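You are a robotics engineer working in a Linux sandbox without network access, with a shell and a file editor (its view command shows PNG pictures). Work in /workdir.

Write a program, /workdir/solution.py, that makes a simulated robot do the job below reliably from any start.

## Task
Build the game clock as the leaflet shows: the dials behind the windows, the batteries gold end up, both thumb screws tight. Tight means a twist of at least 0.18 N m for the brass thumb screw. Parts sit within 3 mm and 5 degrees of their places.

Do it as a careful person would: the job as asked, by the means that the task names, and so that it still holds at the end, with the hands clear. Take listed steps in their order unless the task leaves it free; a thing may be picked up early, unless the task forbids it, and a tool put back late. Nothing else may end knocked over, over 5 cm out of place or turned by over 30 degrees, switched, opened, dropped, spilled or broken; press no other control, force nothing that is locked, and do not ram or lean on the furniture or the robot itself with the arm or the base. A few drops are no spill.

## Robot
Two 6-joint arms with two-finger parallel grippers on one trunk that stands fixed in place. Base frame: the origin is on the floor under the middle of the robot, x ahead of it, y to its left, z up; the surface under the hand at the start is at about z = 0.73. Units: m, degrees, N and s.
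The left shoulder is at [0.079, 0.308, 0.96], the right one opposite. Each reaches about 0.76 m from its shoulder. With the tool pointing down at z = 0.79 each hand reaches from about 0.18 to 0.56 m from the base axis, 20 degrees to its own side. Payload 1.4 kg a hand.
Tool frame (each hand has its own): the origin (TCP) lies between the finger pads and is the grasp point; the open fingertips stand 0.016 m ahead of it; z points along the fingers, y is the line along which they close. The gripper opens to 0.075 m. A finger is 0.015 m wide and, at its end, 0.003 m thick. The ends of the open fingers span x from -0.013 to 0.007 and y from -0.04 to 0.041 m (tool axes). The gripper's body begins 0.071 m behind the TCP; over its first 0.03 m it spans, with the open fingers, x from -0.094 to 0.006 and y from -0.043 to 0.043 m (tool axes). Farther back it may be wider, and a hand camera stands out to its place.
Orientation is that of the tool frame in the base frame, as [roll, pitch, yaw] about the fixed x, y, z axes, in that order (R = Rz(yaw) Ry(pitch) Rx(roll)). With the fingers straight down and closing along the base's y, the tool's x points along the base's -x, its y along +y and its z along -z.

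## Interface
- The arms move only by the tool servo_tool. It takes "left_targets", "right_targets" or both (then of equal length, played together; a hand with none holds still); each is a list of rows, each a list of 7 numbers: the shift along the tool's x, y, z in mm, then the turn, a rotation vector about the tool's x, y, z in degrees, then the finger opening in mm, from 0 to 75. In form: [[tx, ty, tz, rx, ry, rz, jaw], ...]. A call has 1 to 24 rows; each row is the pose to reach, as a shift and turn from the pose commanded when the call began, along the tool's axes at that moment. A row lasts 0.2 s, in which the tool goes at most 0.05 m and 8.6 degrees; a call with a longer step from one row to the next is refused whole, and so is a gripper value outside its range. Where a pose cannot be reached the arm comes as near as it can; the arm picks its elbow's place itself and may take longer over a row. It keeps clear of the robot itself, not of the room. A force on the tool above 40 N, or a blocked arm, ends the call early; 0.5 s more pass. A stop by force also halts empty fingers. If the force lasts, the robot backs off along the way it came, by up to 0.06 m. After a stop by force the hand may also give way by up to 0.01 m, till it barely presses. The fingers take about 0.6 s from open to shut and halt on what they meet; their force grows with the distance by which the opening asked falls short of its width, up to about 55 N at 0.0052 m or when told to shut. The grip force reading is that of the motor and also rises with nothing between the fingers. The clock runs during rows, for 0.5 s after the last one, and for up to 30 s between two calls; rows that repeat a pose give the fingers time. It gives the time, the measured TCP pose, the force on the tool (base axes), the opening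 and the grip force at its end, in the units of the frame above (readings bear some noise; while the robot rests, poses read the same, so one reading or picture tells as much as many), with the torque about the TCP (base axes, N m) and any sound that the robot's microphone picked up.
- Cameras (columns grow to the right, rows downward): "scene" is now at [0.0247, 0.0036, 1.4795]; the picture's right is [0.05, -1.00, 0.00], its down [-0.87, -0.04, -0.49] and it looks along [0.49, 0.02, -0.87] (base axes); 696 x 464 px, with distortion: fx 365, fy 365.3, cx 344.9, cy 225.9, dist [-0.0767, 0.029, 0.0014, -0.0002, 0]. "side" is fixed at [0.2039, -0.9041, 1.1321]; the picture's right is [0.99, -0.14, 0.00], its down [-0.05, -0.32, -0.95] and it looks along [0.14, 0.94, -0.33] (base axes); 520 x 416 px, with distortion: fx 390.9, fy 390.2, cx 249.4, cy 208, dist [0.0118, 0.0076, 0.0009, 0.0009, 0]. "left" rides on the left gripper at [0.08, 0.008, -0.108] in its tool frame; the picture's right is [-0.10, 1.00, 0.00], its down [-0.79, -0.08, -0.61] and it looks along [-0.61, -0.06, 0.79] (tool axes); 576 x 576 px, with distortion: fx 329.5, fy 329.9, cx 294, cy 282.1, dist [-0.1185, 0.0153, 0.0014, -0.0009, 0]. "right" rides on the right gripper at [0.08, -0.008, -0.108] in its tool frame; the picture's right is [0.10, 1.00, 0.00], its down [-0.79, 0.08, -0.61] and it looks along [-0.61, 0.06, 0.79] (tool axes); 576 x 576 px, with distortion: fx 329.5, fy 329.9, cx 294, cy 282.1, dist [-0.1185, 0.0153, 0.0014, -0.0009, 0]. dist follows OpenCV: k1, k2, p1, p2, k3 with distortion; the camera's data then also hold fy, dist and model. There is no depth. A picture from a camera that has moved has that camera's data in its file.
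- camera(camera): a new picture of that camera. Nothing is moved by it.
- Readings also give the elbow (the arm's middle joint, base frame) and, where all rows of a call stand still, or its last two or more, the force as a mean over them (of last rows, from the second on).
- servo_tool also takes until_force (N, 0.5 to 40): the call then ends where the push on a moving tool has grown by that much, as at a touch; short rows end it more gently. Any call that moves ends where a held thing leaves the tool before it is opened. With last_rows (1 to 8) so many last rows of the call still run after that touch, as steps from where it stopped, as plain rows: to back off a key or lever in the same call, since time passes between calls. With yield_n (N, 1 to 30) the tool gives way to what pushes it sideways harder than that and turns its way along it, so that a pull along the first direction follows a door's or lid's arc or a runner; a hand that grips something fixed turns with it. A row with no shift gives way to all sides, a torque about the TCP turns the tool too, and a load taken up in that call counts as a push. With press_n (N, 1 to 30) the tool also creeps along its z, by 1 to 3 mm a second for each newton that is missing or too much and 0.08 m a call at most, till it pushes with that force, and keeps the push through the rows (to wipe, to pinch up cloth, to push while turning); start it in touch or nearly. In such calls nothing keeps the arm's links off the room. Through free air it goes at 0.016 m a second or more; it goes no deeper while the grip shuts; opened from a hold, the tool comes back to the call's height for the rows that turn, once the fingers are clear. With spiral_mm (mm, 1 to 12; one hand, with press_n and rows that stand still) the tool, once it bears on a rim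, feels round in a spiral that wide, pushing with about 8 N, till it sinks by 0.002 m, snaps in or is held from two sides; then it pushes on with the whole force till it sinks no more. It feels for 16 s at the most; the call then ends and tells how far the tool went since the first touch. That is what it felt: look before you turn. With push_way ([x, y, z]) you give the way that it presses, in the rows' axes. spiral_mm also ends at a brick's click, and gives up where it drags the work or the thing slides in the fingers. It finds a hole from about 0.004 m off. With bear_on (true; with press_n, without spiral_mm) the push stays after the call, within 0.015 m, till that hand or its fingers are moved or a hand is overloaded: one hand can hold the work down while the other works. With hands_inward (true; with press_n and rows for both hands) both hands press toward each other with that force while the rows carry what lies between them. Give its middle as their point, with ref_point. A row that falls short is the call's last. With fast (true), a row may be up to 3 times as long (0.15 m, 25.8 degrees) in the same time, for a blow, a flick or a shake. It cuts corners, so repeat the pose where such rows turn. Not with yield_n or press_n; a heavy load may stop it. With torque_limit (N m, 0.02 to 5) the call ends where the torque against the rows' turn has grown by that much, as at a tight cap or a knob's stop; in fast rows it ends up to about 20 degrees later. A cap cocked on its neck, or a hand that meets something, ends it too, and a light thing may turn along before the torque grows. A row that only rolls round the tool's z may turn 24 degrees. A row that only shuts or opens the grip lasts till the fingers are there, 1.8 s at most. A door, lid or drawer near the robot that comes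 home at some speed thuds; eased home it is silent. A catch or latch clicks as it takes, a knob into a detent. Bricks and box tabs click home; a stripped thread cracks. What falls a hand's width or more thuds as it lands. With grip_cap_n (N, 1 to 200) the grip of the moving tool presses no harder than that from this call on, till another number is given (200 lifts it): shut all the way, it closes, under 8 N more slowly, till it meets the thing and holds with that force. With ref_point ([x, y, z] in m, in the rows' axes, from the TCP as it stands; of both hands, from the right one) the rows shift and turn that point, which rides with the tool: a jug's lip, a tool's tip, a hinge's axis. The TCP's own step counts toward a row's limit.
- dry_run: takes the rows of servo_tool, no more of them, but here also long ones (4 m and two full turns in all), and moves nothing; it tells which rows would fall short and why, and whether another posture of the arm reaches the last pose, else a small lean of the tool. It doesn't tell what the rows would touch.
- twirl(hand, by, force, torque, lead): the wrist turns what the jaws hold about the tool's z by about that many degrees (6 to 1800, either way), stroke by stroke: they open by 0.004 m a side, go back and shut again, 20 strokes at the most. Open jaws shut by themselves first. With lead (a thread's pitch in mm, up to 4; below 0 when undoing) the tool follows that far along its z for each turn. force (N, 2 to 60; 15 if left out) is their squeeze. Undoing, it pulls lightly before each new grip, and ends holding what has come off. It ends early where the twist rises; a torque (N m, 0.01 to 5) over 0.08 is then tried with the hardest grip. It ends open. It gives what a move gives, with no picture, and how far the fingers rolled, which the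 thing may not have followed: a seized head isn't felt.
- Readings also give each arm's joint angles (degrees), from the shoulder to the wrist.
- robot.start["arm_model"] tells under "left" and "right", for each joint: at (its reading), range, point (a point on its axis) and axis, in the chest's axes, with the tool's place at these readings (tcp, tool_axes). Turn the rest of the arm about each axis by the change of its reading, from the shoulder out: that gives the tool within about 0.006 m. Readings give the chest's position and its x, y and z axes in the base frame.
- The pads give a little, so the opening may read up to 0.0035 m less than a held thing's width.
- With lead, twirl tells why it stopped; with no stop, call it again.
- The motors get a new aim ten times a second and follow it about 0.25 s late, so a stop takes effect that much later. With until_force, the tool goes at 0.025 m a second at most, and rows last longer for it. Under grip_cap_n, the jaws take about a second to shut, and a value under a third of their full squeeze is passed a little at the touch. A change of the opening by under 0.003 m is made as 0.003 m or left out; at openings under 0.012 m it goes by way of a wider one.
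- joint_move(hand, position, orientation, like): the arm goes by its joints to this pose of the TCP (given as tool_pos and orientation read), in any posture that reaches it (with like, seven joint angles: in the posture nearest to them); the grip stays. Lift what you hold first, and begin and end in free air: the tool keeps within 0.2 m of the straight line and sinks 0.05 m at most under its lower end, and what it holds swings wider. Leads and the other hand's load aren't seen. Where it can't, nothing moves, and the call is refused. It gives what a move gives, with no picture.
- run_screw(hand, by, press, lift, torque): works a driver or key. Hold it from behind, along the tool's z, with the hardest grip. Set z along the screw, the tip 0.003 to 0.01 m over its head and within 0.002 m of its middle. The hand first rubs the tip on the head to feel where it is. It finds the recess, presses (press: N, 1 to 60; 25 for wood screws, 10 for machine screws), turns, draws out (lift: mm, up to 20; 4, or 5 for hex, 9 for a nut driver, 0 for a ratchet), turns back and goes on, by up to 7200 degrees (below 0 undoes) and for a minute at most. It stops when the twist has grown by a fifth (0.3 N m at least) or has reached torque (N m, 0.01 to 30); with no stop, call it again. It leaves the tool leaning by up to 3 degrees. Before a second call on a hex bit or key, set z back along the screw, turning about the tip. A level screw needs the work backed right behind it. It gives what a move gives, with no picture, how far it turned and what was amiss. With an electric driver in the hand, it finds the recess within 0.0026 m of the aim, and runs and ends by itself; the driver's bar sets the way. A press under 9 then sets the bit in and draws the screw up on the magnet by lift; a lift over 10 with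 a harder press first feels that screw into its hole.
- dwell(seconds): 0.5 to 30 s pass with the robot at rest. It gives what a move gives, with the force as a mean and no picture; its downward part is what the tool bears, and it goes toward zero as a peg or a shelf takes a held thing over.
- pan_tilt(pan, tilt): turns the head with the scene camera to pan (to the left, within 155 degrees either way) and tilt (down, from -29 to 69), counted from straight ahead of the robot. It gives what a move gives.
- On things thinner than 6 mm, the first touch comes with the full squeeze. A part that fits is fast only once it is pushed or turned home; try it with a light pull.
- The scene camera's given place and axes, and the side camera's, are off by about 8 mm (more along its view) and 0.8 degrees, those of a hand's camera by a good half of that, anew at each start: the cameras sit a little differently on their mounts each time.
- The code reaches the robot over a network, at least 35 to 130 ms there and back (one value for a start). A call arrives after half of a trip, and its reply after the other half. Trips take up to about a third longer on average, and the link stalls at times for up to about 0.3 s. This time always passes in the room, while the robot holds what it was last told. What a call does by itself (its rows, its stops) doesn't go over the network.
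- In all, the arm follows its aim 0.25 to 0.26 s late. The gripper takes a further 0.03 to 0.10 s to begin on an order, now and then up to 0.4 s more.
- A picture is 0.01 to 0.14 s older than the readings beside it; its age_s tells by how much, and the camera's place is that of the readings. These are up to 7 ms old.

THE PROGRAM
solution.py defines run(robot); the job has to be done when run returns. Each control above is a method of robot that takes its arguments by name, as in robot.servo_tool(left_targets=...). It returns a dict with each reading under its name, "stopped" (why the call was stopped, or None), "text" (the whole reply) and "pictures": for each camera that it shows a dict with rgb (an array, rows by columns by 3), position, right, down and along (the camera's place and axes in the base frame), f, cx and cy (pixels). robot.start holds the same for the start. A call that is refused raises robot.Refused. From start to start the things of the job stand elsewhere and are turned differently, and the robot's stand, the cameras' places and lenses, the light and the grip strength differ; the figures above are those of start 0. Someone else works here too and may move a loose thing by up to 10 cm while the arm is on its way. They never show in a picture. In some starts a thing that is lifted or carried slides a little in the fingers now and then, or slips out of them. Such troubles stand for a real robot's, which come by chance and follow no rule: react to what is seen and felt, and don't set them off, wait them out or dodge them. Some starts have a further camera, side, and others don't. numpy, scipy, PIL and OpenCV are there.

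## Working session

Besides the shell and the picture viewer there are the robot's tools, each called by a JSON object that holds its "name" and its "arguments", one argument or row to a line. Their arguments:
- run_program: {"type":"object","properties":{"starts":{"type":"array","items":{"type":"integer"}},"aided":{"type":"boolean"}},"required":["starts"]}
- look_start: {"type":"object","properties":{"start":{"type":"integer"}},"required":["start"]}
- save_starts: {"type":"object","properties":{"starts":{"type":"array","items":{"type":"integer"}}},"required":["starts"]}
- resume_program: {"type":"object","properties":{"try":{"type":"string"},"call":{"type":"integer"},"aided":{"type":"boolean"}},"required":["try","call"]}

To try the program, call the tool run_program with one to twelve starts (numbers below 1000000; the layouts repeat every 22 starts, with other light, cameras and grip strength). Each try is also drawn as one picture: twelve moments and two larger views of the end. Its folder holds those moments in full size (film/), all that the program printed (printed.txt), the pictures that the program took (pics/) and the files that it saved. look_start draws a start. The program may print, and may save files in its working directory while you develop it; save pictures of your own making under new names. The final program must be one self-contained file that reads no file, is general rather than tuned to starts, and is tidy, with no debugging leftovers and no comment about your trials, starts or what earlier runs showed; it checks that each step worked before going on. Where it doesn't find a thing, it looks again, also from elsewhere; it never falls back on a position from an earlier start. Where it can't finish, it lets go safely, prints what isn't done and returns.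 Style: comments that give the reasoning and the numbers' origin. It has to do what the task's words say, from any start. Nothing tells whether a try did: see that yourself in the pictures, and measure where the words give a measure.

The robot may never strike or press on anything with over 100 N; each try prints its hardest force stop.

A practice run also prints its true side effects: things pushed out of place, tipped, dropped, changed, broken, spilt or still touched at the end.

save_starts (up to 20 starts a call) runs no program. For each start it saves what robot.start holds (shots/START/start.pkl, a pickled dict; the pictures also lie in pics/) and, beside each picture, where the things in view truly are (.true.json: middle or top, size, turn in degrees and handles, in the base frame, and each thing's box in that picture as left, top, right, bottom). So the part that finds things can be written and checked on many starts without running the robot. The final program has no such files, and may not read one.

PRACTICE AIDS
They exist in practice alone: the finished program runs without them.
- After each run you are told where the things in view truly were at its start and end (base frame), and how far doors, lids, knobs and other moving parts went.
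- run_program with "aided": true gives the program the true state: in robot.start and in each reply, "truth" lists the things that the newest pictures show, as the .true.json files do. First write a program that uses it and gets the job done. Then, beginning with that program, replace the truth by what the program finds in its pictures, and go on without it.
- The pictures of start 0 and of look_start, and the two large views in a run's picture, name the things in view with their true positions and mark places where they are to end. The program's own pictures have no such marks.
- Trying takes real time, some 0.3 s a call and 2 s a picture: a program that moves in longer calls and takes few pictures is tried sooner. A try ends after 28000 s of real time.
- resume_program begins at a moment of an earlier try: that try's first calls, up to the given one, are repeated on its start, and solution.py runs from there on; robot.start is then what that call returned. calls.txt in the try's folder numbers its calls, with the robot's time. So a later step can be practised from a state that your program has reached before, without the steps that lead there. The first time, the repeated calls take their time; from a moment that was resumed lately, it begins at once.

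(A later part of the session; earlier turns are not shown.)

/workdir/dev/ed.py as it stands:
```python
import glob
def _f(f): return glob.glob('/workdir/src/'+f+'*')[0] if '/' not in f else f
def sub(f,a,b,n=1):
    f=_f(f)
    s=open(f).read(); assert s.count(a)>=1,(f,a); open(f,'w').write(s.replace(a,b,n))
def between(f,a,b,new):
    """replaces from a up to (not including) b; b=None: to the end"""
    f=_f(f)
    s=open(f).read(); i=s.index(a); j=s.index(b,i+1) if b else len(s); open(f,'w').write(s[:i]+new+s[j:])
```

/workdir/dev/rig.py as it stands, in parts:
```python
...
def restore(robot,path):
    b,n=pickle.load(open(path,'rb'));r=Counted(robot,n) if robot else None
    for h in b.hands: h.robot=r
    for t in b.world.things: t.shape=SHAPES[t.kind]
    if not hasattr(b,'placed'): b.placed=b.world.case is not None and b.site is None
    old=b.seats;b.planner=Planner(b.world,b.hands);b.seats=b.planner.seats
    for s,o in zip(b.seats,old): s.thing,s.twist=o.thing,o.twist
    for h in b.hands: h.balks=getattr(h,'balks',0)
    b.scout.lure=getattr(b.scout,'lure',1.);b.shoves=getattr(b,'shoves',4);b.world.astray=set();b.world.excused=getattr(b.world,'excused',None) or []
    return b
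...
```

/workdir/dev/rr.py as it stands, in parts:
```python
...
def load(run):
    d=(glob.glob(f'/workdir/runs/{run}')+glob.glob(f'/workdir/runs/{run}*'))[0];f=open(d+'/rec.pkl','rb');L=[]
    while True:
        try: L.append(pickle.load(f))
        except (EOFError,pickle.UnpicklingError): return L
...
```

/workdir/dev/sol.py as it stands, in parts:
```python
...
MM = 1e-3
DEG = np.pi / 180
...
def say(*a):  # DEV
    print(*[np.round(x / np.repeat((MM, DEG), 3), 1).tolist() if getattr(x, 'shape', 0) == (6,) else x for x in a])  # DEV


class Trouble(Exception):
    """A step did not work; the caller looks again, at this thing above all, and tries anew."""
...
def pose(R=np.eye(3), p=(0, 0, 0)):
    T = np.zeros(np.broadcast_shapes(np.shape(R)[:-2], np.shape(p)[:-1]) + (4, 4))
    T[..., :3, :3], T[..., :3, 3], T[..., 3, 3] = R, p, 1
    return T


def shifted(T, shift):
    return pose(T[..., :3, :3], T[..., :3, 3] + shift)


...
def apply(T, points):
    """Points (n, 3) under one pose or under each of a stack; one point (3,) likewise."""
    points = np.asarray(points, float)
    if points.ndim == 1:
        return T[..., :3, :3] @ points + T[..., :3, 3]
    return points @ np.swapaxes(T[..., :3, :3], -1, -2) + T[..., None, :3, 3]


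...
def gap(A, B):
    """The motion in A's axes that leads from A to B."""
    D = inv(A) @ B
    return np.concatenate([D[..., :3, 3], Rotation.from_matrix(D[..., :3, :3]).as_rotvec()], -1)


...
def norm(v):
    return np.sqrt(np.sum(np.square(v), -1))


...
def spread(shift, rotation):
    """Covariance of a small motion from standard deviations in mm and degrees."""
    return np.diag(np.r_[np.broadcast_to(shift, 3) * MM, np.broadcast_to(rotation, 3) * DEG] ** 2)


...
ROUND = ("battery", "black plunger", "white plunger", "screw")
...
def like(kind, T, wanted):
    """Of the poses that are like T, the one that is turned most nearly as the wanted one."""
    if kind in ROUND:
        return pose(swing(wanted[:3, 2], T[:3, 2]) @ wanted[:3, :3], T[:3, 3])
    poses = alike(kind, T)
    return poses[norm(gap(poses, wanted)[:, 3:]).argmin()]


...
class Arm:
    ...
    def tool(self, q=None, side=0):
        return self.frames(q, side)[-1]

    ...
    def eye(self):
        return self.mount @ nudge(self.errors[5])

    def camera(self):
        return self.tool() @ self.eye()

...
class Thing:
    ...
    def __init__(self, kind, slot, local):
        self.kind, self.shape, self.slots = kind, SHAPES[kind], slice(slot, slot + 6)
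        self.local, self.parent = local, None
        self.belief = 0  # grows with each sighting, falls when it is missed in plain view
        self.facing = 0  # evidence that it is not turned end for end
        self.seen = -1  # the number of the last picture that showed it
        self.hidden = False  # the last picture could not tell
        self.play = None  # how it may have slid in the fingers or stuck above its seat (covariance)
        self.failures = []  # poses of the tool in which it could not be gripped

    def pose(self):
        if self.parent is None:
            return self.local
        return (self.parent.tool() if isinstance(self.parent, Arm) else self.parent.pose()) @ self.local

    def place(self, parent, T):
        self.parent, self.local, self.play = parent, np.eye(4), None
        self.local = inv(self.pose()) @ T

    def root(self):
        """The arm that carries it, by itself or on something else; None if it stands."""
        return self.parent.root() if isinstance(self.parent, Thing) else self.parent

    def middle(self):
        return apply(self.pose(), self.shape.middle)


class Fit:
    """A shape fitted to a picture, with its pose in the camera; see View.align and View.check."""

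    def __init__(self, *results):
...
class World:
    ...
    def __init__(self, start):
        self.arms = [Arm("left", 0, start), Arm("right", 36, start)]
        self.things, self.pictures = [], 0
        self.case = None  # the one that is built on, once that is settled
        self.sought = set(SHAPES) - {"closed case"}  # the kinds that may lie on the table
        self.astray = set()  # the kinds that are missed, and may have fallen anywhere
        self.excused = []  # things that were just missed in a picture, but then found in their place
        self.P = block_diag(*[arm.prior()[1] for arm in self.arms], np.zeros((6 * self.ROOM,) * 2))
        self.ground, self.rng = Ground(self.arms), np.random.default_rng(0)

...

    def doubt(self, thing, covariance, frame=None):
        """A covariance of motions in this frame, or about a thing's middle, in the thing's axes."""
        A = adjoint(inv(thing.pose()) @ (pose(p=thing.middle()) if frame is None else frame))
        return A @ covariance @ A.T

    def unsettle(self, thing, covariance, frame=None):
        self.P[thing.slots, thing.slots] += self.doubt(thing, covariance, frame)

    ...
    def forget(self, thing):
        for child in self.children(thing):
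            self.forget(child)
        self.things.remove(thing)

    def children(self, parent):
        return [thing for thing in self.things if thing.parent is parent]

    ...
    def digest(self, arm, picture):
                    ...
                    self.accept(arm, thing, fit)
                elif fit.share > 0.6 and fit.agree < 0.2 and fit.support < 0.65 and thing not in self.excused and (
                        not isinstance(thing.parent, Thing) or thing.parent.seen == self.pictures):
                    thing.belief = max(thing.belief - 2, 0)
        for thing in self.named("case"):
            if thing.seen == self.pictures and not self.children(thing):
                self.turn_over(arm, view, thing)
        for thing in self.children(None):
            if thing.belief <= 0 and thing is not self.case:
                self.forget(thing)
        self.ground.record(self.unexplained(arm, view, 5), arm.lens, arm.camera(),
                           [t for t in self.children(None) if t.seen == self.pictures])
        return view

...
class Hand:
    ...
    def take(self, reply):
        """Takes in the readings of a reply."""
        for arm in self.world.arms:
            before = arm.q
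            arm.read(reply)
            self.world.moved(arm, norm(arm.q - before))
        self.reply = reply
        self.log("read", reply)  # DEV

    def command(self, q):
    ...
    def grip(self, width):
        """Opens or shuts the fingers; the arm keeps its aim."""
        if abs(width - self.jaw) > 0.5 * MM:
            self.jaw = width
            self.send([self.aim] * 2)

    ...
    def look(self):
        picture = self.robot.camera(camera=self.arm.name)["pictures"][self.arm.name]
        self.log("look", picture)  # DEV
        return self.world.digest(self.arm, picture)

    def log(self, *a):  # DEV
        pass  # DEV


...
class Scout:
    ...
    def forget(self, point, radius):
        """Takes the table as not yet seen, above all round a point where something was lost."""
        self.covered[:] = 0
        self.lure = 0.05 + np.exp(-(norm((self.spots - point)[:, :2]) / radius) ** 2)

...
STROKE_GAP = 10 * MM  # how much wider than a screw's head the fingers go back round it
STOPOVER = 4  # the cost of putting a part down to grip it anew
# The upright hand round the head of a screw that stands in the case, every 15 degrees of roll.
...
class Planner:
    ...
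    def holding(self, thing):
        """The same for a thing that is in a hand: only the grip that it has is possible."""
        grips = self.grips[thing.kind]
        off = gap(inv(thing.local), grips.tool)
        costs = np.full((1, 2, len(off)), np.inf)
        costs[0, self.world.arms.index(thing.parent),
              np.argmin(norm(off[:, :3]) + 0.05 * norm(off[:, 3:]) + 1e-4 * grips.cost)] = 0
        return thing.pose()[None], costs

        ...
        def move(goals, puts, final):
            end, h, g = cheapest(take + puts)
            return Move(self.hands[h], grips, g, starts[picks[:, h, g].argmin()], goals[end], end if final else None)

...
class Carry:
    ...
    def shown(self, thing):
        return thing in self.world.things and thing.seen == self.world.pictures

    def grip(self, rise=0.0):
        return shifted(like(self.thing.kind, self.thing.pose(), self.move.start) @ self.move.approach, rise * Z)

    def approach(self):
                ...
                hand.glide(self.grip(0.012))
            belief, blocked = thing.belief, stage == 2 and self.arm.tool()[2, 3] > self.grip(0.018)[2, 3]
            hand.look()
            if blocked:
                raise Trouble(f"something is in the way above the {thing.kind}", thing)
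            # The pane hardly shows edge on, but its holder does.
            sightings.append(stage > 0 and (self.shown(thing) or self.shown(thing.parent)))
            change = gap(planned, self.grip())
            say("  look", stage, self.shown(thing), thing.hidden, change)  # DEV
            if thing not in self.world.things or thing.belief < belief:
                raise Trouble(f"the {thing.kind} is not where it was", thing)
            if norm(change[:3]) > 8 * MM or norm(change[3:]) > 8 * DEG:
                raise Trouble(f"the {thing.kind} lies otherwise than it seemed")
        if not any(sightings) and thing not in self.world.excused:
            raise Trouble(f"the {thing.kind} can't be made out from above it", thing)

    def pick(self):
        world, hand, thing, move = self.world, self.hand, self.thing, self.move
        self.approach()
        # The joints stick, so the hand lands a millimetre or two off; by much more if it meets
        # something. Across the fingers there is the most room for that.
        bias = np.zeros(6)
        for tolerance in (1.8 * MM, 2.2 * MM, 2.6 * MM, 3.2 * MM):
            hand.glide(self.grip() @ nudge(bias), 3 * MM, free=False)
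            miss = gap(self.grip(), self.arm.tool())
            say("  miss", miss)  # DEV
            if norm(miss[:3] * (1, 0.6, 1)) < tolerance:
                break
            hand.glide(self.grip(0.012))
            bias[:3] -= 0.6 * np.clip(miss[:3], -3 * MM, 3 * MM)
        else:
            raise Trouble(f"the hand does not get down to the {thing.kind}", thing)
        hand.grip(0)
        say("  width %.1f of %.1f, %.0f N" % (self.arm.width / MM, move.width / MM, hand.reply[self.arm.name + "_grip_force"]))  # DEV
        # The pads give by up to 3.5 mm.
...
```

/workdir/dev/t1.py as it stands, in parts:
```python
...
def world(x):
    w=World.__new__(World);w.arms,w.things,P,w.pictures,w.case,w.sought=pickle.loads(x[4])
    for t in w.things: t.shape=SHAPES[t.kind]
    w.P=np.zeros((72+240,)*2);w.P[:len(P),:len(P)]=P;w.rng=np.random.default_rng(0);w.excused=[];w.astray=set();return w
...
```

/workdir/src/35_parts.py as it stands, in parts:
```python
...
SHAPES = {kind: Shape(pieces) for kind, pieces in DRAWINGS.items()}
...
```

```bash
cd /workdir/dev; cat > trk2.py <<'E'
"""trk2.py run lo hi kind: time, position and axis after each look that saw it"""
from rr import *
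R=load(sys.argv[1]);L=[];t=0
for x in R:
    if x[0]=='read': t=x[1]['time_s']
    if x[0]=='look': L.append((x,t))
lo,hi=map(int,sys.argv[2:4])
np.set_printoptions(precision=0,suppress=True,linewidth=200)
for i in range(lo+1,min(hi,len(L))):
    arms,things,P,n,case,sought=pickle.loads(L[i][0][4])
    for t in things: t.shape=SHAPES[t.kind]
    s=' '.join(f"{t.kind[:6]}{t.middle()/MM} z{t.pose()[:3,2]*100} b{t.belief}" for t in things if t.seen==n and t.kind.replace(' ','_') in sys.argv[4:])
    print(i-1,L[i-1][0][1][0],'t %.1f'%L[i-1][1],s)
E
python trk2.py 039_start152 115 131 white_plunger; python trk2.py 036_start117 98 116 white_plunger;  python trk2.py 039_start153 90 125 black_plunger | grep black; sed -n 1,60p ../src/35_parts.py | grep -A6 "def plunger"; cat rr.py; grep -n "" ../runs/039_start152/calls.txt | sed -n 440,462p | cut -c1-150
```

```text
115 l t 784.3 
116 l t 788.6 
117 l t 796.8 white [ 394. -164.  749.] z[ -0.  -0. 100.] b4
118 l t 799.7 white [ 484. -160.  742.] z[ 98. -18.  -0.] b4
119 r t 817.9 white [ 526. -170.  742.] z[ 98. -22.  -0.] b4
120 r t 825.0 white [ 543. -173.  742.] z[ 97. -24.  -0.] b4
121 r t 832.1 white [ 560. -177.  742.] z[ 98. -22.  -0.] b4
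122 r t 839.1 white [ 576. -181.  742.] z[ 98. -21.  -0.] b4
123 r t 846.6 white [ 612. -199.  739.] z[-40.  87.  28.] b4
124 r t 856.8 white [ 620. -191.  742.] z[ 98. -22.  -0.] b4
125 r t 867.4 white [ 642. -197.  742.] z[ 97. -24.  -0.] b4
126 r t 874.3 white [ 657. -200.  742.] z[ 97. -25.  -0.] b4
127 r t 881.4 white [ 674. -204.  742.] z[ 96. -27.  -0.] b4
128 r t 889.0 white [ 692. -207.  742.] z[ 96. -26.  -0.] b4
98 r t 682.8 white [ 541. -233.  749.] z[ -0.  -0. 100.] b4
99 r t 689.3 white [ 545. -234.  749.] z[  0.  -0. 100.] b4
100 r t 692.2 white [ 545. -234.  749.] z[ -0.  -0. 100.] b4
101 r t 694.2 
102 r t 702.3 white [ 596. -155.  742.] z[46. 89. -0.] b3
103 r t 708.9 white [ 603. -143.  742.] z[49. 87. -0.] b4
104 r t 716.4 white [ 611. -127.  742.] z[47. 88. -0.] b4
105 r t 724.1 white [ 621. -109.  742.] z[46. 89. -0.] b4
106 r t 731.0 white [629. -95. 742.] z[48. 88. -0.] b4
107 r t 742.3 white [647. -69. 739.] z[ 5. 96. 27.] b4
108 r t 750.5 white [648. -53. 742.] z[44. 90. -0.] b4
109 r t 762.9 white [665. -27. 742.] z[46. 89. -0.] b4
110 l t 785.5 
111 l t 795.5 white [679.  59. 742.] z[65. 76. -0.] b3
112 l t 810.5 
113 l t 815.6 white [698. 105. 742.] z[68. 73. -0.] b2
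114 l t 823.2 white [718. 117. 739.] z[34. 90. 27.] b3
95 l t 625.8 black [458. 466. 749.] z[ -0.   0. 100.] b4
100 l t 653.9 black [460. 432. 750.] z[-34. -90. -26.] b1
109 r t 731.0 black [ 742. -765.  739.] z[ 92. -29.  28.] b1
110 r t 736.7 black [ 748. -763.  739.] z[ 92. -29.  28.] b2
111 l t 747.6 black [459. 433. 739.] z[-33. -90.  28.] b2
112 l t 755.1 black [459. 432. 739.] z[-32. -91.  28.] b3
113 l t 759.7 black [458. 432. 739.] z[-31. -91.  28.] b4
114 l t 761.9 black [458. 433. 778.] z[-31. -91.  27.] b4
115 l t 771.2 black [420. 580. 781.] z[-48.  83.  28.] b4
116 l t 781.2 black [420. 580. 739.] z[-48.  83.  28.] b4
117 l t 789.6 black [420. 580. 739.] z[-49.  83.  28.] b4
118 l t 802.4 black [420. 581. 739.] z[-49.  83.  28.] b4
119 l t 805.5 black [420. 581. 739.] z[-48.  83.  28.] b4
120 l t 807.7 black [418. 582. 778.] z[-48.  83.  28.] b4
121 l t 813.7 black [460. 237. 894.] z[  0.  -0. 100.] b4
122 l t 824.3 black [461. 236. 873.] z[  0.   0. 100.] b4
123 l t 826.3 black [463. 238. 869.] z[ -2.   0. 100.] b4
def plunger(colour):
    """The head's rims are rounded, so its outline shows a little smaller than it is."""
    return [rod(colour, 11.8, (27, 38.5)), rod("stem", 3.6, (0, 27))]


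def windows():
    return both(lambda s: [rod("bezel", 30.5, (-37, -36), (s * 43, 48.2), 1),
"""reading and replaying rec.pkl"""
import os; os.environ['OMP_NUM_THREADS']='1'; os.environ['OPENBLAS_NUM_THREADS']='1'
import pickle,glob
from rp import *
def load(run):
    d=(glob.glob(f'/workdir/runs/{run}')+glob.glob(f'/workdir/runs/{run}*'))[0];f=open(d+'/rec.pkl','rb');L=[]
    while True:
        try: L.append(pickle.load(f))
        except (EOFError,pickle.UnpicklingError): return L
def pic(p): return dict(p,rgb=cv2.imdecode(p['rgb'],1))
def play(run,each=None,log=False,limit=999,L=None):
    L=L or load(run);w=World(L[0][1]);n=0
    if log: w.note=lambda arm,view,k,f,tag:f and print('     %s %s sc %.2f sup %.2f ag %.2f sp %.2f sh %.2f'%(k,tag,f.score,f.support,f.agree,f.spill,f.share))
    for x in L:
        if x[0]=='read':
            for a in w.arms: q=a.q;a.read(x[1]);w.moved(a,norm(a.q-q))
        if x[0]=='look':
            a=w.arms[x[1]=='right'];p=pic(x[2])
            for b,s in zip(w.arms,x[3]): b.side=s
            if log: print('view',n)
            v=w.digest(a,p);n+=1
            if each: each(w,a,v,p)
            if n>=limit: break
    return w
def gmap(w):
    g=w.ground;im=np.zeros(g.SIZE+(3,),np.uint8);im[g.room>0]=(60,60,60);im[g.inside>0]=(0,90,90);im[g.bare>0]=(0,160,160);im[(g.strange>0)&(g.bare==0)]+=np.uint8((90,0,0));im[g.free<0,2]=220
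    im=cv2.resize(im,None,fx=3,fy=3,interpolation=0)
    for t in w.things:
        p=(apply(t.pose(),t.shape.body)[:,1::-1]-g.CORNER[::-1])/g.CELL*3+1
        cv2.polylines(im,[cv2.convexHull(p.astype(np.int32))],True,(255,255,0))
    return np.ascontiguousarray(im[::-1,::-1])
440:440 788.7 s camera
441:441 790.5 s servo_tool
442:442 796.0 s servo_tool
443:443 796.8 s joint_move
444:444 797.0 s camera
445:445 798.9 s servo_tool
446:446 799.7 s joint_move
447:447 799.9 s camera
448:448 802.5 s servo_tool
449:449 809.1 s servo_tool
450:450 810.5 s servo_tool
451:451 811.4 s joint_move
452:452 812.6 s servo_tool
453:453 817.0 s servo_tool
454:454 817.9 s joint_move
455:455 818.0 s camera
456:456 820.7 s servo_tool
457:457 824.2 s servo_tool
458:458 825.0 s joint_move
459:459 825.1 s camera
460:460 827.8 s servo_tool
461:461 831.3 s servo_tool
462:462 832.1 s joint_move
```

```bash
cd /workdir && sed -n 55,115p src/35_parts.py; cat src/65_looking.py
```

```text
}
SHAPES = {kind: Shape(pieces) for kind, pieces in DRAWINGS.items()}
ROUND = ("battery", "black plunger", "white plunger", "screw")
STEMMED = [SHAPES[kind] for kind in ROUND[1:]]  # their first piece is the head, the last the stem
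HALF_TURN = pose(about(Z, np.pi))

# The colour by which each kind is first noticed, large and sure kinds before small ones.
SIGNS = {"wood": ("case", "closed case", "top"), "pine": ("pane holder", "holder", "rocker rest"),
         "red": ("movement",), "orange": ("rocker",), "blue": ("battery",), "brass": ("screw", "battery"),
         "white": ("white plunger",), "dark": ("black plunger",)}

# How things can lie: turned about their x and y by so many degrees. A screw or a plunger on
# its side rests on its head like a wheel, or leans on that and on its tip.
LIES = {"movement": ((0, 0), (90, 0), (-90, 0), (0, 90), (0, -90)),
        "battery": ((0, 0), (90, 0)), "rocker": ((0, 0), (90, 0)),
        "black plunger": ((0, 0), (90, 0), (74, 0), (180, 0)), "white plunger": ((0, 0), (90, 0), (74, 0), (180, 0)),
        "screw": ((66, 0), (90, 0), (180, 0))}


def alike(kind, T):
    """The poses in which a part at T is just the same."""
    if kind in ROUND:
        # Counted from the one whose y is level, the line along which a lying part is gripped.
        level = T @ pose(about(Z, np.arctan2(T[2, 1], T[2, 0]) * (abs(T[2, 2]) < 0.999)))
        return level @ pose(about(Z, np.arange(24) * 15 * DEG))
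    if kind == "rocker":
        over = pose(about(X, np.pi), 8 * MM * Z)
        return T @ np.array([np.eye(4), HALF_TURN, over, HALF_TURN @ over])
    return T @ np.array([np.eye(4), HALF_TURN][:1 + (kind in ("pane", "top"))])


def like(kind, T, wanted):
    """Of the poses that are like T, the one that is turned most nearly as the wanted one."""
    if kind in ROUND:
        return pose(swing(wanted[:3, 2], T[:3, 2]) @ wanted[:3, :3], T[:3, 3])
    poses = alike(kind, T)
    return poses[norm(gap(poses, wanted)[:, 3:]).argmin()]


def end_for_end(shape, T):
    """The pose of a screw or plunger with its head in the same place, and its stem the other way."""
    head = apply(T, shape.centre[0])
    return pose(p=head) @ HALF_TURN @ pose(p=-head) @ T


def level_stem(shape, T):
    return shape in STEMMED and abs(T[2, 2]) < 0.5


def resting(kind, lie):
    """The pose of a part that lies so on z = 0, with its middle over the origin."""
    shape, R = SHAPES[kind], about(Y, lie[1] * DEG) @ about(X, lie[0] * DEG)
    lowest = (shape.body @ R[2]).min() if any(lie) else 0
    return pose(R, -(R @ shape.middle) * (1, 1, 0) - lowest * Z)


RESTING = {kind: [resting(kind, lie) for lie in LIES.get(kind, [(0, 0)])] for kind in SHAPES}

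# The least and the most that a blob of such a colour covers (square mm).
SIZES = {"wood": (3000, 90000), "pine": (1200, 50000), "red": (40, 900), "orange": (300, 4000),
         "blue": (30, 1800), "brass": (120, 1600), "white": (180, 1800), "dark": (180, 1800)}
# -------------------------------------------------------------------------------- looking

class Scout:
    """Chooses where to look from, out of a pool of postures whose camera faces downward."""

    def __init__(self, world, hands):
        self.world, self.hands, self.pool = world, hands, {}
        for hand in hands:
            # Swing, shoulder, elbow, the hand's pitch, its lean and its roll.
            q = world.rng.uniform((-100, -25, -65, -70, -50, -112), (100, 85, 60, 30, 50, 112), (20000, 6)) * DEG
            q[:, 3] -= q[:, 1] + q[:, 2]
            T = hand.arm.tool(q)
            x, y, z = T[:, :3, 3].T
            self.pool[hand] = q[(room(q) > 10 * DEG) & (x > 0.15) & (z > TABLE + 0.06) & (z < TABLE + 0.42) &
                                (np.hypot(x - hand.arm.base[0, 3], y - hand.arm.base[1, 3]) > 0.18) &
                                ((T @ hand.arm.eye())[:, 2, 2] < -0.3)]
        ground = world.ground
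        cells = ground.points.reshape(*ground.SIZE, 3)[::3, ::3]
        self.spots = cells[(ground.reach[::3, ::3] < 0.85) & (cells[..., 0] > 0.1)] + 0.015 * Z
        self.covered, self.lure = np.zeros(len(self.spots)), 1.0

    def postures(self, hand):
        """Those of the pool that keep wrist and camera off the walls."""
        ground, q = self.world.ground, self.pool[hand]
        frames = hand.arm.frames(q)
        points = np.stack([frames[3], frames[-1], frames[-1] @ hand.arm.eye()])[..., :3, 3]
        return q[ground.at(ground.room, points).min(0) > 0.08]

    def quality(self, hand, q, points, scene=None):
        """How well points show from postures: 1 from 0.3 m straight above, 0 if not at all."""
        arm = hand.arm
        cameras = arm.tool(q) @ arm.eye()
        seen = apply(inv(cameras), points)
        shows = ~lookup(cv2.dilate(arm.mask(hand.jaw, 15).astype(np.uint8), np.ones((41, 41))) > 0,
                        arm.lens.project(seen))
        for camera, rays, clear in zip(cameras, seen, shows) if scene else ():
            rays = rays[clear]
            depth = cast([(shape, inv(camera) @ T) for shape, T in scene], rays / rays[:, 2:])[0]
            clear[clear] = depth > rays[:, 2]
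        distance = norm(seen)
        steep = np.clip((cameras[:, None, 2, 3] - points[:, 2]) / distance * 1.4, 0, 1)
        return shows * steep * 0.3 / np.maximum(distance, 0.15)

    def go(self, hand, q, scores, floor, clearance=0.025):
        """Takes a hand to the best of these postures that it can get to. Returns that one."""
        order = np.argsort(-scores)[:40]
        order = order[scores[order] > 0]
        if not len(order):
            return None
        low = hand.spheres(hand.arm, q[order], hand.jaw)
        fine = (low[0][..., 2] - low[1]).min(1) > TABLE + floor
        fine &= hand.clearance(q[order], carried=hand.burden()) > clearance
        for i in order[fine][:4]:
            if hand.route(hand.arm.q, q[i], hand.burden()):
                hand.travel(q[i])
                return q[i]
        return None

    def forget(self, point, radius):
        """Takes the table as not yet seen, above all round a point where something was lost."""
        self.covered[:] = 0
        self.lure = 0.05 + np.exp(-(norm((self.spots - point)[:, :2]) / radius) ** 2)

    def sweep(self, hand):
        """Takes the picture that shows the most of the table not yet seen. Returns its gain."""
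        world, ground = self.world, self.world.ground
        beyond = (ground.at(ground.inside, self.spots) < 0) * ground.at(ground.strange, self.spots)
        # Where no table shows and no part is known, there is something to be made out.
        riddle = (ground.at(ground.apart, self.spots) < 0.01) & (ground.at(ground.inside, self.spots) > 0.02) & \
            (ground.at(ground.reach, self.spots) < 0.72)
        want = self.lure * (0.25 ** (self.covered + beyond) + 2 * riddle * 0.6 ** self.covered)
        q = world.rng.permutation(self.postures(hand))[:1000]
        # Until all is known, the hand stays well above the tallest part.
        q = q[hand.arm.tool(q)[:, 2, 3] > TABLE + 0.19]
        effort = 1 + 0.1 * np.abs(q - hand.arm.q).max(1)
        q = q[np.argsort(-(np.minimum(self.quality(hand, q, self.spots), 1) ** 2 @ want) / effort)[:40]]
        tall = [(t.shape, t.pose()) for t in world.named("case", "closed case", "movement") if not isinstance(t.parent, Thing)]
        gains = np.minimum(self.quality(hand, q, self.spots, tall), 1) ** 2
        if self.go(hand, q, gains @ want / (1 + 0.1 * np.abs(q - hand.arm.q).max(1)), 0.16) is None:
            return 0
        hand.look()
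        gain = np.minimum(self.quality(hand, hand.arm.q[None], self.spots, tall)[0], 1) ** 2
        self.covered += gain
        return gain @ want

    def inspect(self, hand, thing, distance=0.2):
        """Looks at a thing from near by, from another side than the last time if possible."""
        world, arm = self.world, hand.arm
        points = apply(thing.pose(), thing.shape.skin[::len(thing.shape.skin) // 25])
        q = self.postures(hand)
        way = (arm.tool(q) @ arm.eye())[:, :3, 3] - thing.middle()
        near = np.exp(-(np.log(norm(way) / (distance + 0.6 * thing.shape.radius)) / 0.45) ** 2)
        near *= np.clip(angle_between(way, arm.camera()[:3, 3] - thing.middle()) / (35 * DEG), 0.3, 1)
        near *= unit(way)[:, 2].clip(0) ** 0.5
        order = np.argsort(-np.nan_to_num(near) * (self.quality(hand, q, points[::4]) > 0).mean(1) ** 3)[:40]
        others = [(t.shape, t.pose()) for t in world.things if t is not thing and t.kind != "pane"]
        share = (self.quality(hand, q[order], points, others) > 0).mean(1)
        scores = near[order] * share ** 3 * (share > 0.5) / (1 + 0.1 * np.abs(q[order] - arm.q).max(1))
        if self.go(hand, q[order], scores, 0.03) is None:
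            return False
        hand.look()
        return thing.seen == world.pictures
```

```bash
cd /workdir/dev && python - <<'E'
from ed import *
sub('50','''        self.failures = []  # poses of the tool in which it could not be gripped

    def pose(self):
        if self.parent is None:
            return self.local
        return (self.parent.tool() if isinstance(self.parent, Arm) else self.parent.pose()) @ self.local
''','''        self.failures = []  # poses of the tool in which it could not be gripped
        self.speed, self.track = np.zeros(3), None  # if it rolls; and when and where it showed

    def pose(self):
        if self.parent is None:
            return self.local
        return (self.parent.tool() if isinstance(self.parent, Arm) else self.parent.pose()) @ self.local

    def ahead(self, seconds):
        return shifted(self.pose(), self.speed * seconds)

    def time_it(self, time):
        """Finds its speed from two sightings. A round part on its side may wander on for minutes."""
        T = self.pose()
        if self.parent or self.kind not in ROUND or abs(T[2, 2]) > 0.15:
            self.speed, self.track = np.zeros(3), None
        elif self.track is None or time > self.track[0] + 30 or T[:3, 2] @ self.track[1][:3, 2] < 0.9:
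            self.track = time, T
        elif time > self.track[0] + 4:
            way = (self.middle() - apply(self.track[1], self.shape.middle)) * (1, 1, 0)
            self.speed, self.track = way / (time - self.track[0]) * (norm(way) > 5 * MM), (time, T)
''')
sub('50','''        self.parent, self.local, self.play = parent, np.eye(4), None
''','''        self.parent, self.local, self.play = parent, np.eye(4), None
        self.speed = self.speed * (parent is None)
''')
sub('50','''        self.things, self.pictures = [], 0
''','''        self.things, self.pictures, self.time = [], 0, start["time_s"]
''')
sub('50','''    def doubt(self, thing, covariance, frame=None):''','''    def tick(self, time):
        """Lets things roll on, for half a minute after they last showed."""
        for thing in self.children(None):
            if thing.speed.any() and self.time < thing.track[0] + 30:
                thing.local = thing.ahead(time - self.time)
                self.unsettle(thing, spread((1, 1, 0), (0, 0, 1)) * (time - self.time))
        self.time = time

    def doubt(self, thing, covariance, frame=None):''')
sub('50','''            if thing.belief <= 0 and thing is not self.case:
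                self.forget(thing)
''','''            if thing.belief <= 0 and thing is not self.case:
                self.forget(thing)
            elif thing.seen == self.pictures:
                thing.time_it(self.time)
''')
sub('60','''        self.reply = reply
        self.log("read", reply)  # DEV''','''        self.reply = reply
        self.world.tick(reply["time_s"])
        self.log("read", reply)  # DEV''')
sub('60','''        picture = self.robot.camera(camera=self.arm.name)["pictures"][self.arm.name]
''','''        reply = self.robot.camera(camera=self.arm.name)
        picture = reply["pictures"][self.arm.name]
        self.world.tick(reply["time_s"])
''')
sub('75','''        grips = self.grips[thing.kind]
        starts, picks = self.holding(thing) if thing.root() else self.picks(thing, thing.pose())
''','''        grips = self.grips[thing.kind]
        starts, picks = self.holding(thing) if thing.root() else self.picks(thing, thing.ahead(FETCH))
''')
sub('75','''STOPOVER = 4 ''','''FETCH = 14  # seconds from choosing a grip until the fingers shut, as a rule
STOPOVER = 4 ''')
sub('80','''    def grip(self, rise=0.0):
        return shifted(like(self.thing.kind, self.thing.pose(), self.move.start) @ self.move.approach, rise * Z)
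''','''    def grip(self, rise=0.0, lead=3.0):
        """The tool's pose at the thing, or above it; ahead of a rolling one by a move's time."""
        return shifted(like(self.thing.kind, self.thing.ahead(lead), self.move.start) @ self.move.approach, rise * Z)
''')
sub('80','''            if norm(change[:3]) > 8 * MM or norm(change[3:]) > 8 * DEG:
                raise Trouble(f"the {thing.kind} lies''','''            if norm(change[:3]) > 8 * MM + 2 * FETCH * norm(thing.speed) or norm(change[3:]) > 8 * DEG:
                raise Trouble(f"the {thing.kind} lies''')
sub('80','''            miss = gap(self.grip(), self.arm.tool())
            say("  miss", miss)  # DEV
            if norm(miss[:3] * (1, 0.6, 1)) < tolerance:''','''            miss = gap(self.grip(lead=0.6), self.arm.tool())
            say("  miss", miss)  # DEV
            if norm(miss[:3] * (1, 0.6, 1)) < tolerance + 0.5 * norm(thing.speed):''')
sub('80','''            say("  look", stage, self.shown(thing), thing.hidden, change)  # DEV''','''            say("  look", stage, self.shown(thing), thing.hidden, change, *[thing.speed] * bool(thing.speed.any()))  # DEV''')
sub('./rig.py','''    for t in b.world.things: t.shape=SHAPES[t.kind]
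''','''    for t in b.world.things:
        t.shape=SHAPES[t.kind]
        if not hasattr(t,'speed'): t.speed,t.track=np.zeros(3),None
    if not hasattr(b.world,'time'): b.world.time=max(h.reply['time_s'] for h in b.hands)
''')
E
cd ..; grep -n "" runs/039_start139/log.txt | sed -n '/black plunger (part 8)/,$p' | cut -c1-170 | head -120
```

```text
157:== the black plunger (part 8) | call 329 look 88 t 602 cpu 95
158:black plunger right cost 0.4 15 tilt 30/30 skew 0 t 601.6
159:  look 0 False False [0.1, 0.0, -0.0, 0.0, -0.0, -0.0]
160:  look 1 False False [0.1, 0.0, -0.1, 0.0, -0.0, -0.0]
161:  look 2 False False [0.1, 0.0, -0.1, 0.0, -0.0, -0.0]
162:Trouble: the black plunger can't be made out from above it.
163:== the black plunger (part 8) | call 348 look 93 t 637 cpu 97
164:  anchor [-1.4, -1.5, 0.2, 0.5, -0.4, 0.3]
165:Trouble: not found: black plunger.
166:== the black plunger (part 8) | call 427 look 112 t 787 cpu 110
167:black plunger right cost 0.4 14 tilt 30/30 skew 0 t 794.6
168:  look 0 False False [0.0, -0.0, -0.0, 0.0, 0.0, -0.0]
169:  look 1 True False [0.4, 0.5, -0.1, 0.1, 0.0, -0.0]
170:  look 2 True False [-0.2, 1.0, 0.4, 0.0, -0.0, -0.0]
171:  miss [1.1, -0.4, -0.2, 0.1, 0.3, 0.1]
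172:  width 21.6 of 23.8, 55 N
173:  hold True False case False [-0.3, -0.6, -0.6, -0.6, 1.0, -0.0]
174:  hold True False case True [-0.6, 0.1, 0.2, 0.2, 0.5, 0.0]
175:  hold True False case True [-0.0, 0.0, 0.0, 0.1, 0.0, -0.0]
176:  peck 0 mouth 18.7 drop 0.0 [0.3, -0.6, 17.7, 0.1, -0.2, 0.0]
177:  peck 1 mouth 18.7 drop 0.0 [-6.7, -2.7, 18.8, -0.7, 1.6, 0.0]
178:  hold True False case True [-0.6, 0.0, 0.1, 0.0, 0.6, 0.0]
179:  peck 2 mouth 18.7 drop 0.0 [0.2, 1.4, 17.6, -0.1, 0.3, 0.0]
180:  peck 3 mouth 18.7 drop 0.0 [-4.3, -2.3, 19.2, -0.7, 1.3, 0.0]
181:  peck 4 mouth 18.7 drop 0.0 [0.7, 1.6, 17.2, -0.1, 0.3, 0.0]
182:  peck 5 mouth 18.7 drop 0.0 [0.8, 0.7, 17.5, 0.1, 0.5, 0.0]
183:  hold True False case True [-0.2, 0.0, 0.0, 0.0, 0.4, 0.0]
184:  peck 6 mouth 18.7 drop 0.0 [-1.6, 0.2, 18.2, -0.3, 0.9, 0.0]
185:  peck 7 mouth 18.7 drop 0.0 [-0.4, -1.2, 17.7, -0.4, 0.5, 0.0]
186:  peck 8 mouth 18.7 drop 0.0 [0.5, 0.3, 9.6, -0.2, 0.5, 0.0]
187:  peck 9 mouth 18.7 drop 0.0 [0.8, 0.5, -0.3, -0.1, 0.6, 0.0]
188:  hold True False case True [0.3, 0.0, -0.2, 0.0, 0.2, 0.0]
189:  depth [0.2, 0.7, -0.8, 0.0, 0.4, 0.0]
190:  seated True False 3 [0.1, -0.2, -1.5, -0.3, 0.5, 0.0]
191:== the white plunger (part 9) | call 479 look 126 t 876 cpu 116
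192:white plunger right cost 0.0 14 tilt 1/0 skew 0 t 875.7
193:  look 0 True False [-0.1, -0.1, 0.0, -0.0, -0.0, -0.0]
194:  look 1 True False [-0.1, -0.2, 0.0, -0.0, -0.0, -0.0]
195:  look 2 True False [-0.1, -0.2, 0.0, -0.0, -0.0, -0.0]
196:  miss [0.1, -0.7, -0.4, 0.2, -0.1, 0.0]
197:  width 21.5 of 23.8, 55 N
198:  hold False False case True [0.0, 0.0, 0.0, 0.0, 0.0, 0.0]
199:  hold True False case True [1.2, -0.3, -0.4, -0.4, -1.0, -0.0]
200:  hold True False case True [0.2, -0.1, 0.0, -0.1, -0.3, -0.0]
201:  peck 0 mouth 18.7 drop 0.0 [0.1, 0.6, 10.1, 0.3, -0.2, 0.0]
202:  peck 1 mouth 18.7 drop 0.0 [0.1, 0.8, -1.2, 0.4, -0.1, 0.0]
203:  hold True False case True [0.0, 0.0, 0.1, 0.0, -0.1, 0.0]
204:  depth [-0.0, 0.4, -1.2, 0.2, -0.1, 0.0]
205:  seated True False 3 [0.2, 0.1, -0.6, -0.1, 0.2, 0.0]
206:== the screw (part 10) | call 506 look 134 t 913 cpu 118
207:screw left cost 1.2 11 tilt 15/50 skew 0 t 819.3
208:  look 0 True False [0.0, 0.0, 0.0, -0.1, -0.0, 0.1]
209:  look 1 True False [0.0, 0.1, 0.1, -0.1, 0.0, 0.1]
210:  look 2 True False [0.0, 0.1, 0.1, 0.0, 0.0, -0.0]
211:  miss [-0.4, 1.4, -0.7, -0.2, -0.0, 0.0]
212:  width 22.3 of 23.6, 55 N
213:  hold True False case False [7.2, -0.2, -1.8, 0.5, 4.7, -0.0]
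214:  hold True False case True [-1.4, 0.1, 0.6, 0.1, -0.4, -0.0]
215:  hold True False case True [-1.1, 0.1, 0.0, 0.1, -0.0, 0.0]
216:  peck 0 mouth 8.9 drop 0.0 [-1.9, 2.8, 7.9, 0.9, 0.9, 0.0]
217:  peck 1 mouth 8.9 drop 0.0 [-1.2, 2.5, 8.1, 1.1, 0.7, 0.0]
218:  hold True False case False [-0.5, 0.0, 0.0, -0.0, -0.0, -0.0]
219:  peck 2 mouth 8.9 drop 0.0 [-1.0, 2.3, 7.9, 1.2, 0.7, 0.0]
220:  peck 3 mouth 8.9 drop 0.0 [-1.8, 0.0, 4.0, 1.1, 0.8, 0.0]
221:  peck 4 mouth 8.9 drop 0.0 [-1.2, 0.9, 2.1, 1.1, 0.8, 0.0]
222:  peck 5 mouth 8.9 drop 0.0 [-0.9, 1.1, 1.2, 1.1, 0.8, 0.0]
223:  hold True False case False [-0.5, 0.0, -0.0, 0.0, 0.1, 0.0]
224:  depth [-0.5, 0.9, 1.2, 1.0, 0.7, 0.0]
225:  seated True False 3 [0.1, 0.2, -0.8, -0.0, 0.1, 0.0]
226:== the screw (part 11) | call 541 look 143 t 972 cpu 123
227:screw right cost 4.5 None tilt 16/14 skew 0 t 919.3
228:  look 0 True False [-0.1, -0.0, -0.1, 0.0, 0.1, 0.2]
229:  look 1 True False [-0.1, 0.0, -0.1, 0.1, 0.3, 0.3]
230:  look 2 True False [-0.2, 0.0, -0.2, 0.1, 0.5, 0.4]
231:  miss [1.2, -1.6, 1.3, 0.2, 0.1, -0.4]
232:  miss [-0.9, 0.6, -0.8, 0.1, -0.0, 0.1]
233:  width 22.1 of 23.6, 55 N
234:  hold True False case True [-1.1, 0.4, -1.3, 0.4, 0.2, -0.0]
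235:  hold True False case False [-0.6, 0.0, -0.6, 0.0, -0.0, 0.0]
236:  down [-0.5, -1.2, 1.6, 0.4, -0.2, -0.0]
237:  put True [0.1, -1.6, -0.2, -1.0, 0.0, -0.4]
238:== the screw (part 11) | call 567 look 149 t 1014 cpu 125
239:screw right cost 0.5 17 tilt 36/30 skew 0 t 1014.0
240:  look 0 True False [0.1, -0.1, 0.1, 0.1, -0.0, -0.0]
241:  look 1 True False [0.1, -0.0, 0.1, 0.2, -0.0, -0.1]
242:  look 2 True False [0.2, -0.0, 0.1, 0.2, -0.1, -0.1]
243:  miss [-0.2, 0.4, -0.2, -0.3, 0.0, -0.1]
244:  width 22.3 of 23.6, 55 N
245:  hold True False case False [0.9, -0.3, -0.4, -0.6, -0.9, -0.0]
246:  hold True False case True [0.7, 0.0, -0.1, 0.0, -0.8, -0.0]
247:  hold False False case True [0.0, -0.0, 0.0, -0.0, 0.0, 0.0]
248:  peck 0 mouth 8.9 drop 0.0 [-1.3, -2.7, 8.1, -0.5, 0.3, 0.0]
249:  peck 1 mouth 8.9 drop 0.0 [-2.7, -2.1, 7.7, -0.8, 0.7, 0.0]
250:  hold False False case True [0.0, 0.0, 0.0, -0.0, -0.0, -0.0]
251:  peck 2 mouth 8.9 drop 0.0 [1.4, -0.6, 8.3, -0.6, 0.3, 0.0]
252:  peck 3 mouth 8.9 drop 0.0 [2.4, 0.8, 7.4, -0.4, -0.2, 0.0]
253:  peck 4 mouth 8.9 drop 0.0 [0.6, -1.3, 5.1, -0.7, -0.4, 0.0]
254:  peck 5 mouth 8.9 drop 0.0 [-1.7, -0.4, 2.8, -0.5, 0.4, 0.0]
255:  hold False False case True [0.0, -0.0, 0.0, -0.0, -0.0, 0.0]
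256:  depth [-1.8, -0.3, 2.7, -0.6, 0.4, 0.0]
257:  seated False False 2 [-0.0, 0.0, -0.0, -0.0, 0.0, 0.0]
258:  seated False False 2 [-0.0, 0.0, -0.0, -0.0, 0.0, 0.0]
259:== tightening screw 1 | call 600 look 159 t 1066 cpu 128
260:twirl right tilt 0 stroke 150 t 1065.8
261:  screw True True [0.1, 0.4, -0.6, -0.3, 0.2, 0.0] [-0.6  0.  -4.3] [-0.2, -0.3, -25.1, 0.1, 0.0, -0.1]
262:  screw False True [0.0, 0.4, -0.7, -0.2, 0.2, 0.0] [0.3 0.2 1.2] [-0.1, -0.7, -12.2, 0.1, 0.0, 0.0]
263:  screw False True [0.0, 0.4, -1.1, -0.2, 0.2, 0.0] [-0.   0.6 -0.2] [-1.4, -0.1, 0.7, -0.0, -0.5, -0.0]
264:  screw False True [-0.0, 0.4, -1.6, -0.2, 0.2, 0.0] [-0.   0.3  0.6] [-0.2, 0.1, 1.5, -0.2, -0.4, 0.3]
265:  screw False True [-0.0, 0.4, -2.0, -0.2, 0.2, 0.0] [-0.   0.1  0.1] [0.2, 0.1, 1.6, 0.1, -0.3, 0.2]
266:  screw False True [-0.0, 0.4, -2.4, -0.2, 0.2, 0.0] [ 0.  -0.1 -0.1] [0.5, 1.7, 1.7, -0.1, -0.2, 0.1]
267:  screw False True [-0.0, 0.4, -2.8, -0.2, 0.2, 0.0] [ 0.   0.2 -2. ] [1.0, 0.4, 2.6, -0.4, -0.1, 0.1]
268:  screw False True [-0.0, 0.4, -3.2, -0.2, 0.2, 0.0] [ 0.1  0.1 -1.2] [0.8, 0.3, 2.0, -0.3, -0.1, -0.0]
269:  screw False True [-0.0, 0.4, -3.7, -0.2, 0.2, 0.0] [ 0.   0.  -0.9] [0.5, 1.3, 2.0, -0.2, -0.2, 0.1]
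270:  screw False True [-0.0, 0.4, -4.1, -0.2, 0.2, 0.0] [ 0.2 -0.2 -0.5] [1.2, 1.2, 2.5, -0.6, -0.1, 0.3]
271:  screw False True [-0.0, 0.4, -4.5, -0.2, 0.2, 0.0] [-0.   0.  -1.2] [0.9, 1.3, 2.5, -0.4, -0.0, 0.1]
272:  screw False True [-0.0, 0.4, -4.9, -0.2, 0.2, 0.0] [-0.   0.1 -0.5] [0.9, 0.7, 2.3, -0.2, -0.1, 0.3]
273:  screw False True [-0.0, 0.4, -5.3, -0.2, 0.2, 0.0] [-0.   0.5 -1.8] [0.8, 1.0, 2.0, -0.5, 0.0, -0.0]
274:  screw False True [-0.0, 0.4, -5.8, -0.2, 0.2, 0.0] [-0.   0.4 -1.7] [1.0, 0.6, 1.8, -0.2, -0.0, 0.0]
275:  screw False True [-0.0, 0.4, -6.2, -0.2, 0.2, 0.0] [-0.  -0.  -0.8] [0.9, 1.9, 1.7, -0.3, 0.0, 0.0]
276:  screw False True [-0.0, 0.4, -6.3, -0.2, 0.2, 0.0] [ 0.1  0.2 -2.5] [0.1, 1.2, 2.7, -0.4, -0.1, 0.0]
```

```bash
cd /workdir && sed -n 176,330p src/80_handling.py
```

```text
            hand.balks += 1
            raise Trouble(f"the {thing.kind} does not look right in the fingers")
        if not (self.peck(seat, aim, drop) and self.check_depth(seat)):
            height = seat.misfit(case, thing)[2]
            hand.glide(shifted(self.arm.tool(), max(seat.over - height, 0.01) * Z), free=False)
            raise Trouble(f"the {thing.kind} does not go in", case)
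        self.let_go(case, seat.over - drop)
        seat.fill(world, thing)

    def check_depth(self, seat):
        """The hand also gets down if the thing slides up in it, or goes down beside the case."""
        self.check_hold()
        off = seat.misfit(self.world.case, self.thing)
        say("  depth", off)  # DEV
        return norm(off[:2]) < 5.5 * MM and off[2] < seat.inside + 2 * MM

    def peek(self, hover):
        """Looks past a thing that hides the case, from one side or the other. Tells if it showed."""
        case = self.world.case
        asides = self.arm.angles(shifted(hover, np.outer((0.07, -0.07, 0.11, -0.11), case.pose()[:3, 1])))
        for q in asides[room(asides) > 6 * DEG][:3]:
            if self.hand.route(self.arm.q, q, self.hand.burden()):
                self.hand.travel(q)
                self.check_hold()
                if self.shown(case):
                    return True
        return False

    def peck(self, seat, aim, drop):
        """Works the thing down to the height at which it may be let go. Tells if it got there.

        Each stroke aims 8 mm past where the thing was held up, which presses with about 3 N.
        If it does not get on, it is lifted and tried again: where it landed tells how to aim
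        better, and after a few tries the aim wanders outward, in case the pictures misled.
        """
        hand, level, stalls, bias = self.hand, seat.mouth, 0, np.zeros(3)
        way, reach = [], 8 * MM
        for count in range(40):
            wander = max(stalls - 3, 0) ** 0.5 * np.array(
                [0.5 * MM * np.cos(2.4 * stalls), 0.5 * MM * np.sin(2.4 * stalls), 0.15 * DEG * np.sin(stalls)])
            start = aim(level + 4 * MM, wander + bias) if stalls else self.arm.tool()
            way.append(hand.straight(start, aim(max(level - reach, drop - 3 * MM), wander + bias), 2.5 * MM))
            hand.follow(np.vstack(way), free=False)
            now = seat.misfit(self.world.case, self.thing)
            say("  peck", count, "mouth %.1f drop %.1f" % (seat.mouth / MM, drop / MM), now)  # DEV
            if hand.lost_hold():
                break
            if now[2] < drop + 1.5 * MM or stalls >= 2 and now[2] < seat.inside:
                return True
            if now[2] < level - 3.5 * MM:
                # It has gone in, so this is where the opening is.
                way, reach, level, stalls = [], 16 * MM, now[2], 0
                bias[:2] += wander[:2]
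                continue
            bias[:2] -= 0.4 * np.clip(now[:2] - wander[:2], -3 * MM, 3 * MM)
            self.world.unsettle(self.world.case, spread((0.3, 0.3, 0), (0, 0, 0.15)))
            if stalls % 4 == 1:
                self.check_hold()
            way, reach, level, stalls = [], 8 * MM, seat.misfit(self.world.case, self.thing)[2], stalls + 1
            way.append(hand.straight(self.arm.tool(), shifted(self.arm.tool(), 5 * MM * Z)))
        return False


class Twirl:
    """Runs a thumb screw down with the fingers, stroke by stroke, and tightens it."""
    PITCH, TRAVEL = 1.0 * MM, 6.3 * MM  # from where it stands on its thread, to the top's face
    NEEDED, AIM = 0.18, 0.25  # N m; the readings scatter by 0.04

    def __init__(self, world, seat, hand, tool, poses):
        self.world, self.seat, self.screw, self.hand, self.arm = world, seat, seat.thing, hand, hand.arm
        # 2 mm deeper than a pinch, so that the pads cover the whole rim.
        self.tool, self.first, self.span = shifted(tool, -2 * MM * Z), poses[0, :3, :3], (len(poses) - 1) * 15 * DEG
        self.opening = 23.6 * MM + STROKE_GAP
        self.hold = np.eye(4)  # where the fingers took hold, against where they should have
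        self.idle = [0.07]  # torques read while the screw ran freely: mostly the wrist's own friction

    def aim(self, angle, rise=0.0):
        """The tool's pose so far into a stroke. The screw turns clockwise, seen from above."""
        foot = (*self.seat.local[:2, 3], self.screw.local[2, 3] + rise)
        return self.world.case.pose() @ pose(about(Z, -np.asarray(angle)) @ self.first, foot) @ self.tool

    def roll(self, start, end, **options):
        """Rolls about the screw: shut, as the fingers took hold, and 1 mm down; open, as is best."""
        angles = np.linspace(start, end, int(abs(end - start) / (7.2 * DEG)) + 2)[1:]
        tools = self.aim(angles) if self.hand.jaw else self.aim(angles, -MM) @ self.hold
        self.hand.follow(self.arm.angles(tools), free=len(angles) > 3, **options)
        return self.hand.reply[self.arm.name + "_ft_torque"][2]

    def look(self):
        """The wrist has to circle the screw, which may drag the case along by some millimetres."""
        world, case = self.world, self.world.case
        before, belief = case.pose(), case.belief
        world.unsettle(case, spread((1.5, 1.5, 0), (0, 0, 0.8)))
        world.unsettle(self.screw, spread((0, 0, 0.3), 0))
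        self.hand.look()
        say("  screw", self.screw.seen == world.pictures, case.seen == world.pictures, self.seat.misfit(case, self.screw), gap(before, case.pose())[[0, 1, 5]].round(4) * 1000, gap(self.aim(0), self.arm.tool()))  # DEV
        if case.belief < belief or norm(gap(before, case.pose())[:3]) > 0.015:
            raise Trouble("the case is not where it was", case)

    def take_hold(self):
        if norm(gap(self.aim(0), self.arm.tool())[:3]) > 3 * MM:
            self.hand.glide(self.aim(0), 3 * MM, free=False)
        self.hand.grip(0)
        if self.arm.width < 19 * MM:
            raise Trouble("the fingers missed a screw's head", self.screw)
        self.hold, self.screw.belief = inv(self.aim(0)) @ self.arm.tool(), 4

    def firm_up(self):
        """Turns on in steps of 3 degrees, reading the twist. Returns what it surely reached."""
        twists = [0, 0]
        for angle in np.arange(3 * DEG, min(self.span, 45 * DEG), 3 * DEG):
            twists.append(self.roll(angle - 3 * DEG, angle) - np.median(self.idle))
            if min(twists[-2:]) > self.AIM:
                break
        say("  twists", np.round(twists, 2), np.median(self.idle))  # DEV
        return np.minimum(twists[1:], twists[:-1]).max(), angle

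    def run(self):
        hand, seat, screw = self.hand, self.seat, self.screw
        hand.grip(self.opening)
        hand.travel(self.arm.angles(self.aim(0, 0.025)))
        self.look()
        hand.glide(self.aim(0, 0.012))
        self.look()
        lowest, turned, firm = seat.local[2, 3] - self.TRAVEL, 0, 0
        # Half as many turns again as it takes.
        while turned < 1.5 * 2 * np.pi * self.TRAVEL / self.PITCH and firm < 4:
            self.take_hold()
            if firm:
                twist, angle = self.firm_up()
                seat.twist = max(seat.twist, twist)
                firm = 4 if twist > self.AIM else firm + 1 if twist > 0.1 else 0
            else:
                try:
                    torque, angle = self.roll(0, self.span, torque_limit=0.2), self.span
                    firm = int(torque > np.median(self.idle) + 0.12)
                    self.idle += [torque] * (not firm)
                except Stopped:
                    firm, angle = 1, norm(gap(self.aim(0), self.arm.tool())[3:])
            screw.local[2, 3] = max(screw.local[2, 3] - self.PITCH * angle / (2 * np.pi), lowest)
            hand.grip(self.opening)
            turned += angle
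            if firm < 4:
                self.roll(angle, 0)
                self.look()
        say("  turned %.0f" % (turned / DEG))  # DEV
        hand.glide(shifted(self.arm.tool(), 0.025 * Z), 4 * MM, free=False)
        self.look()
        if seat.twist < self.NEEDED:
            raise Trouble("a screw does not get tight", screw)
```

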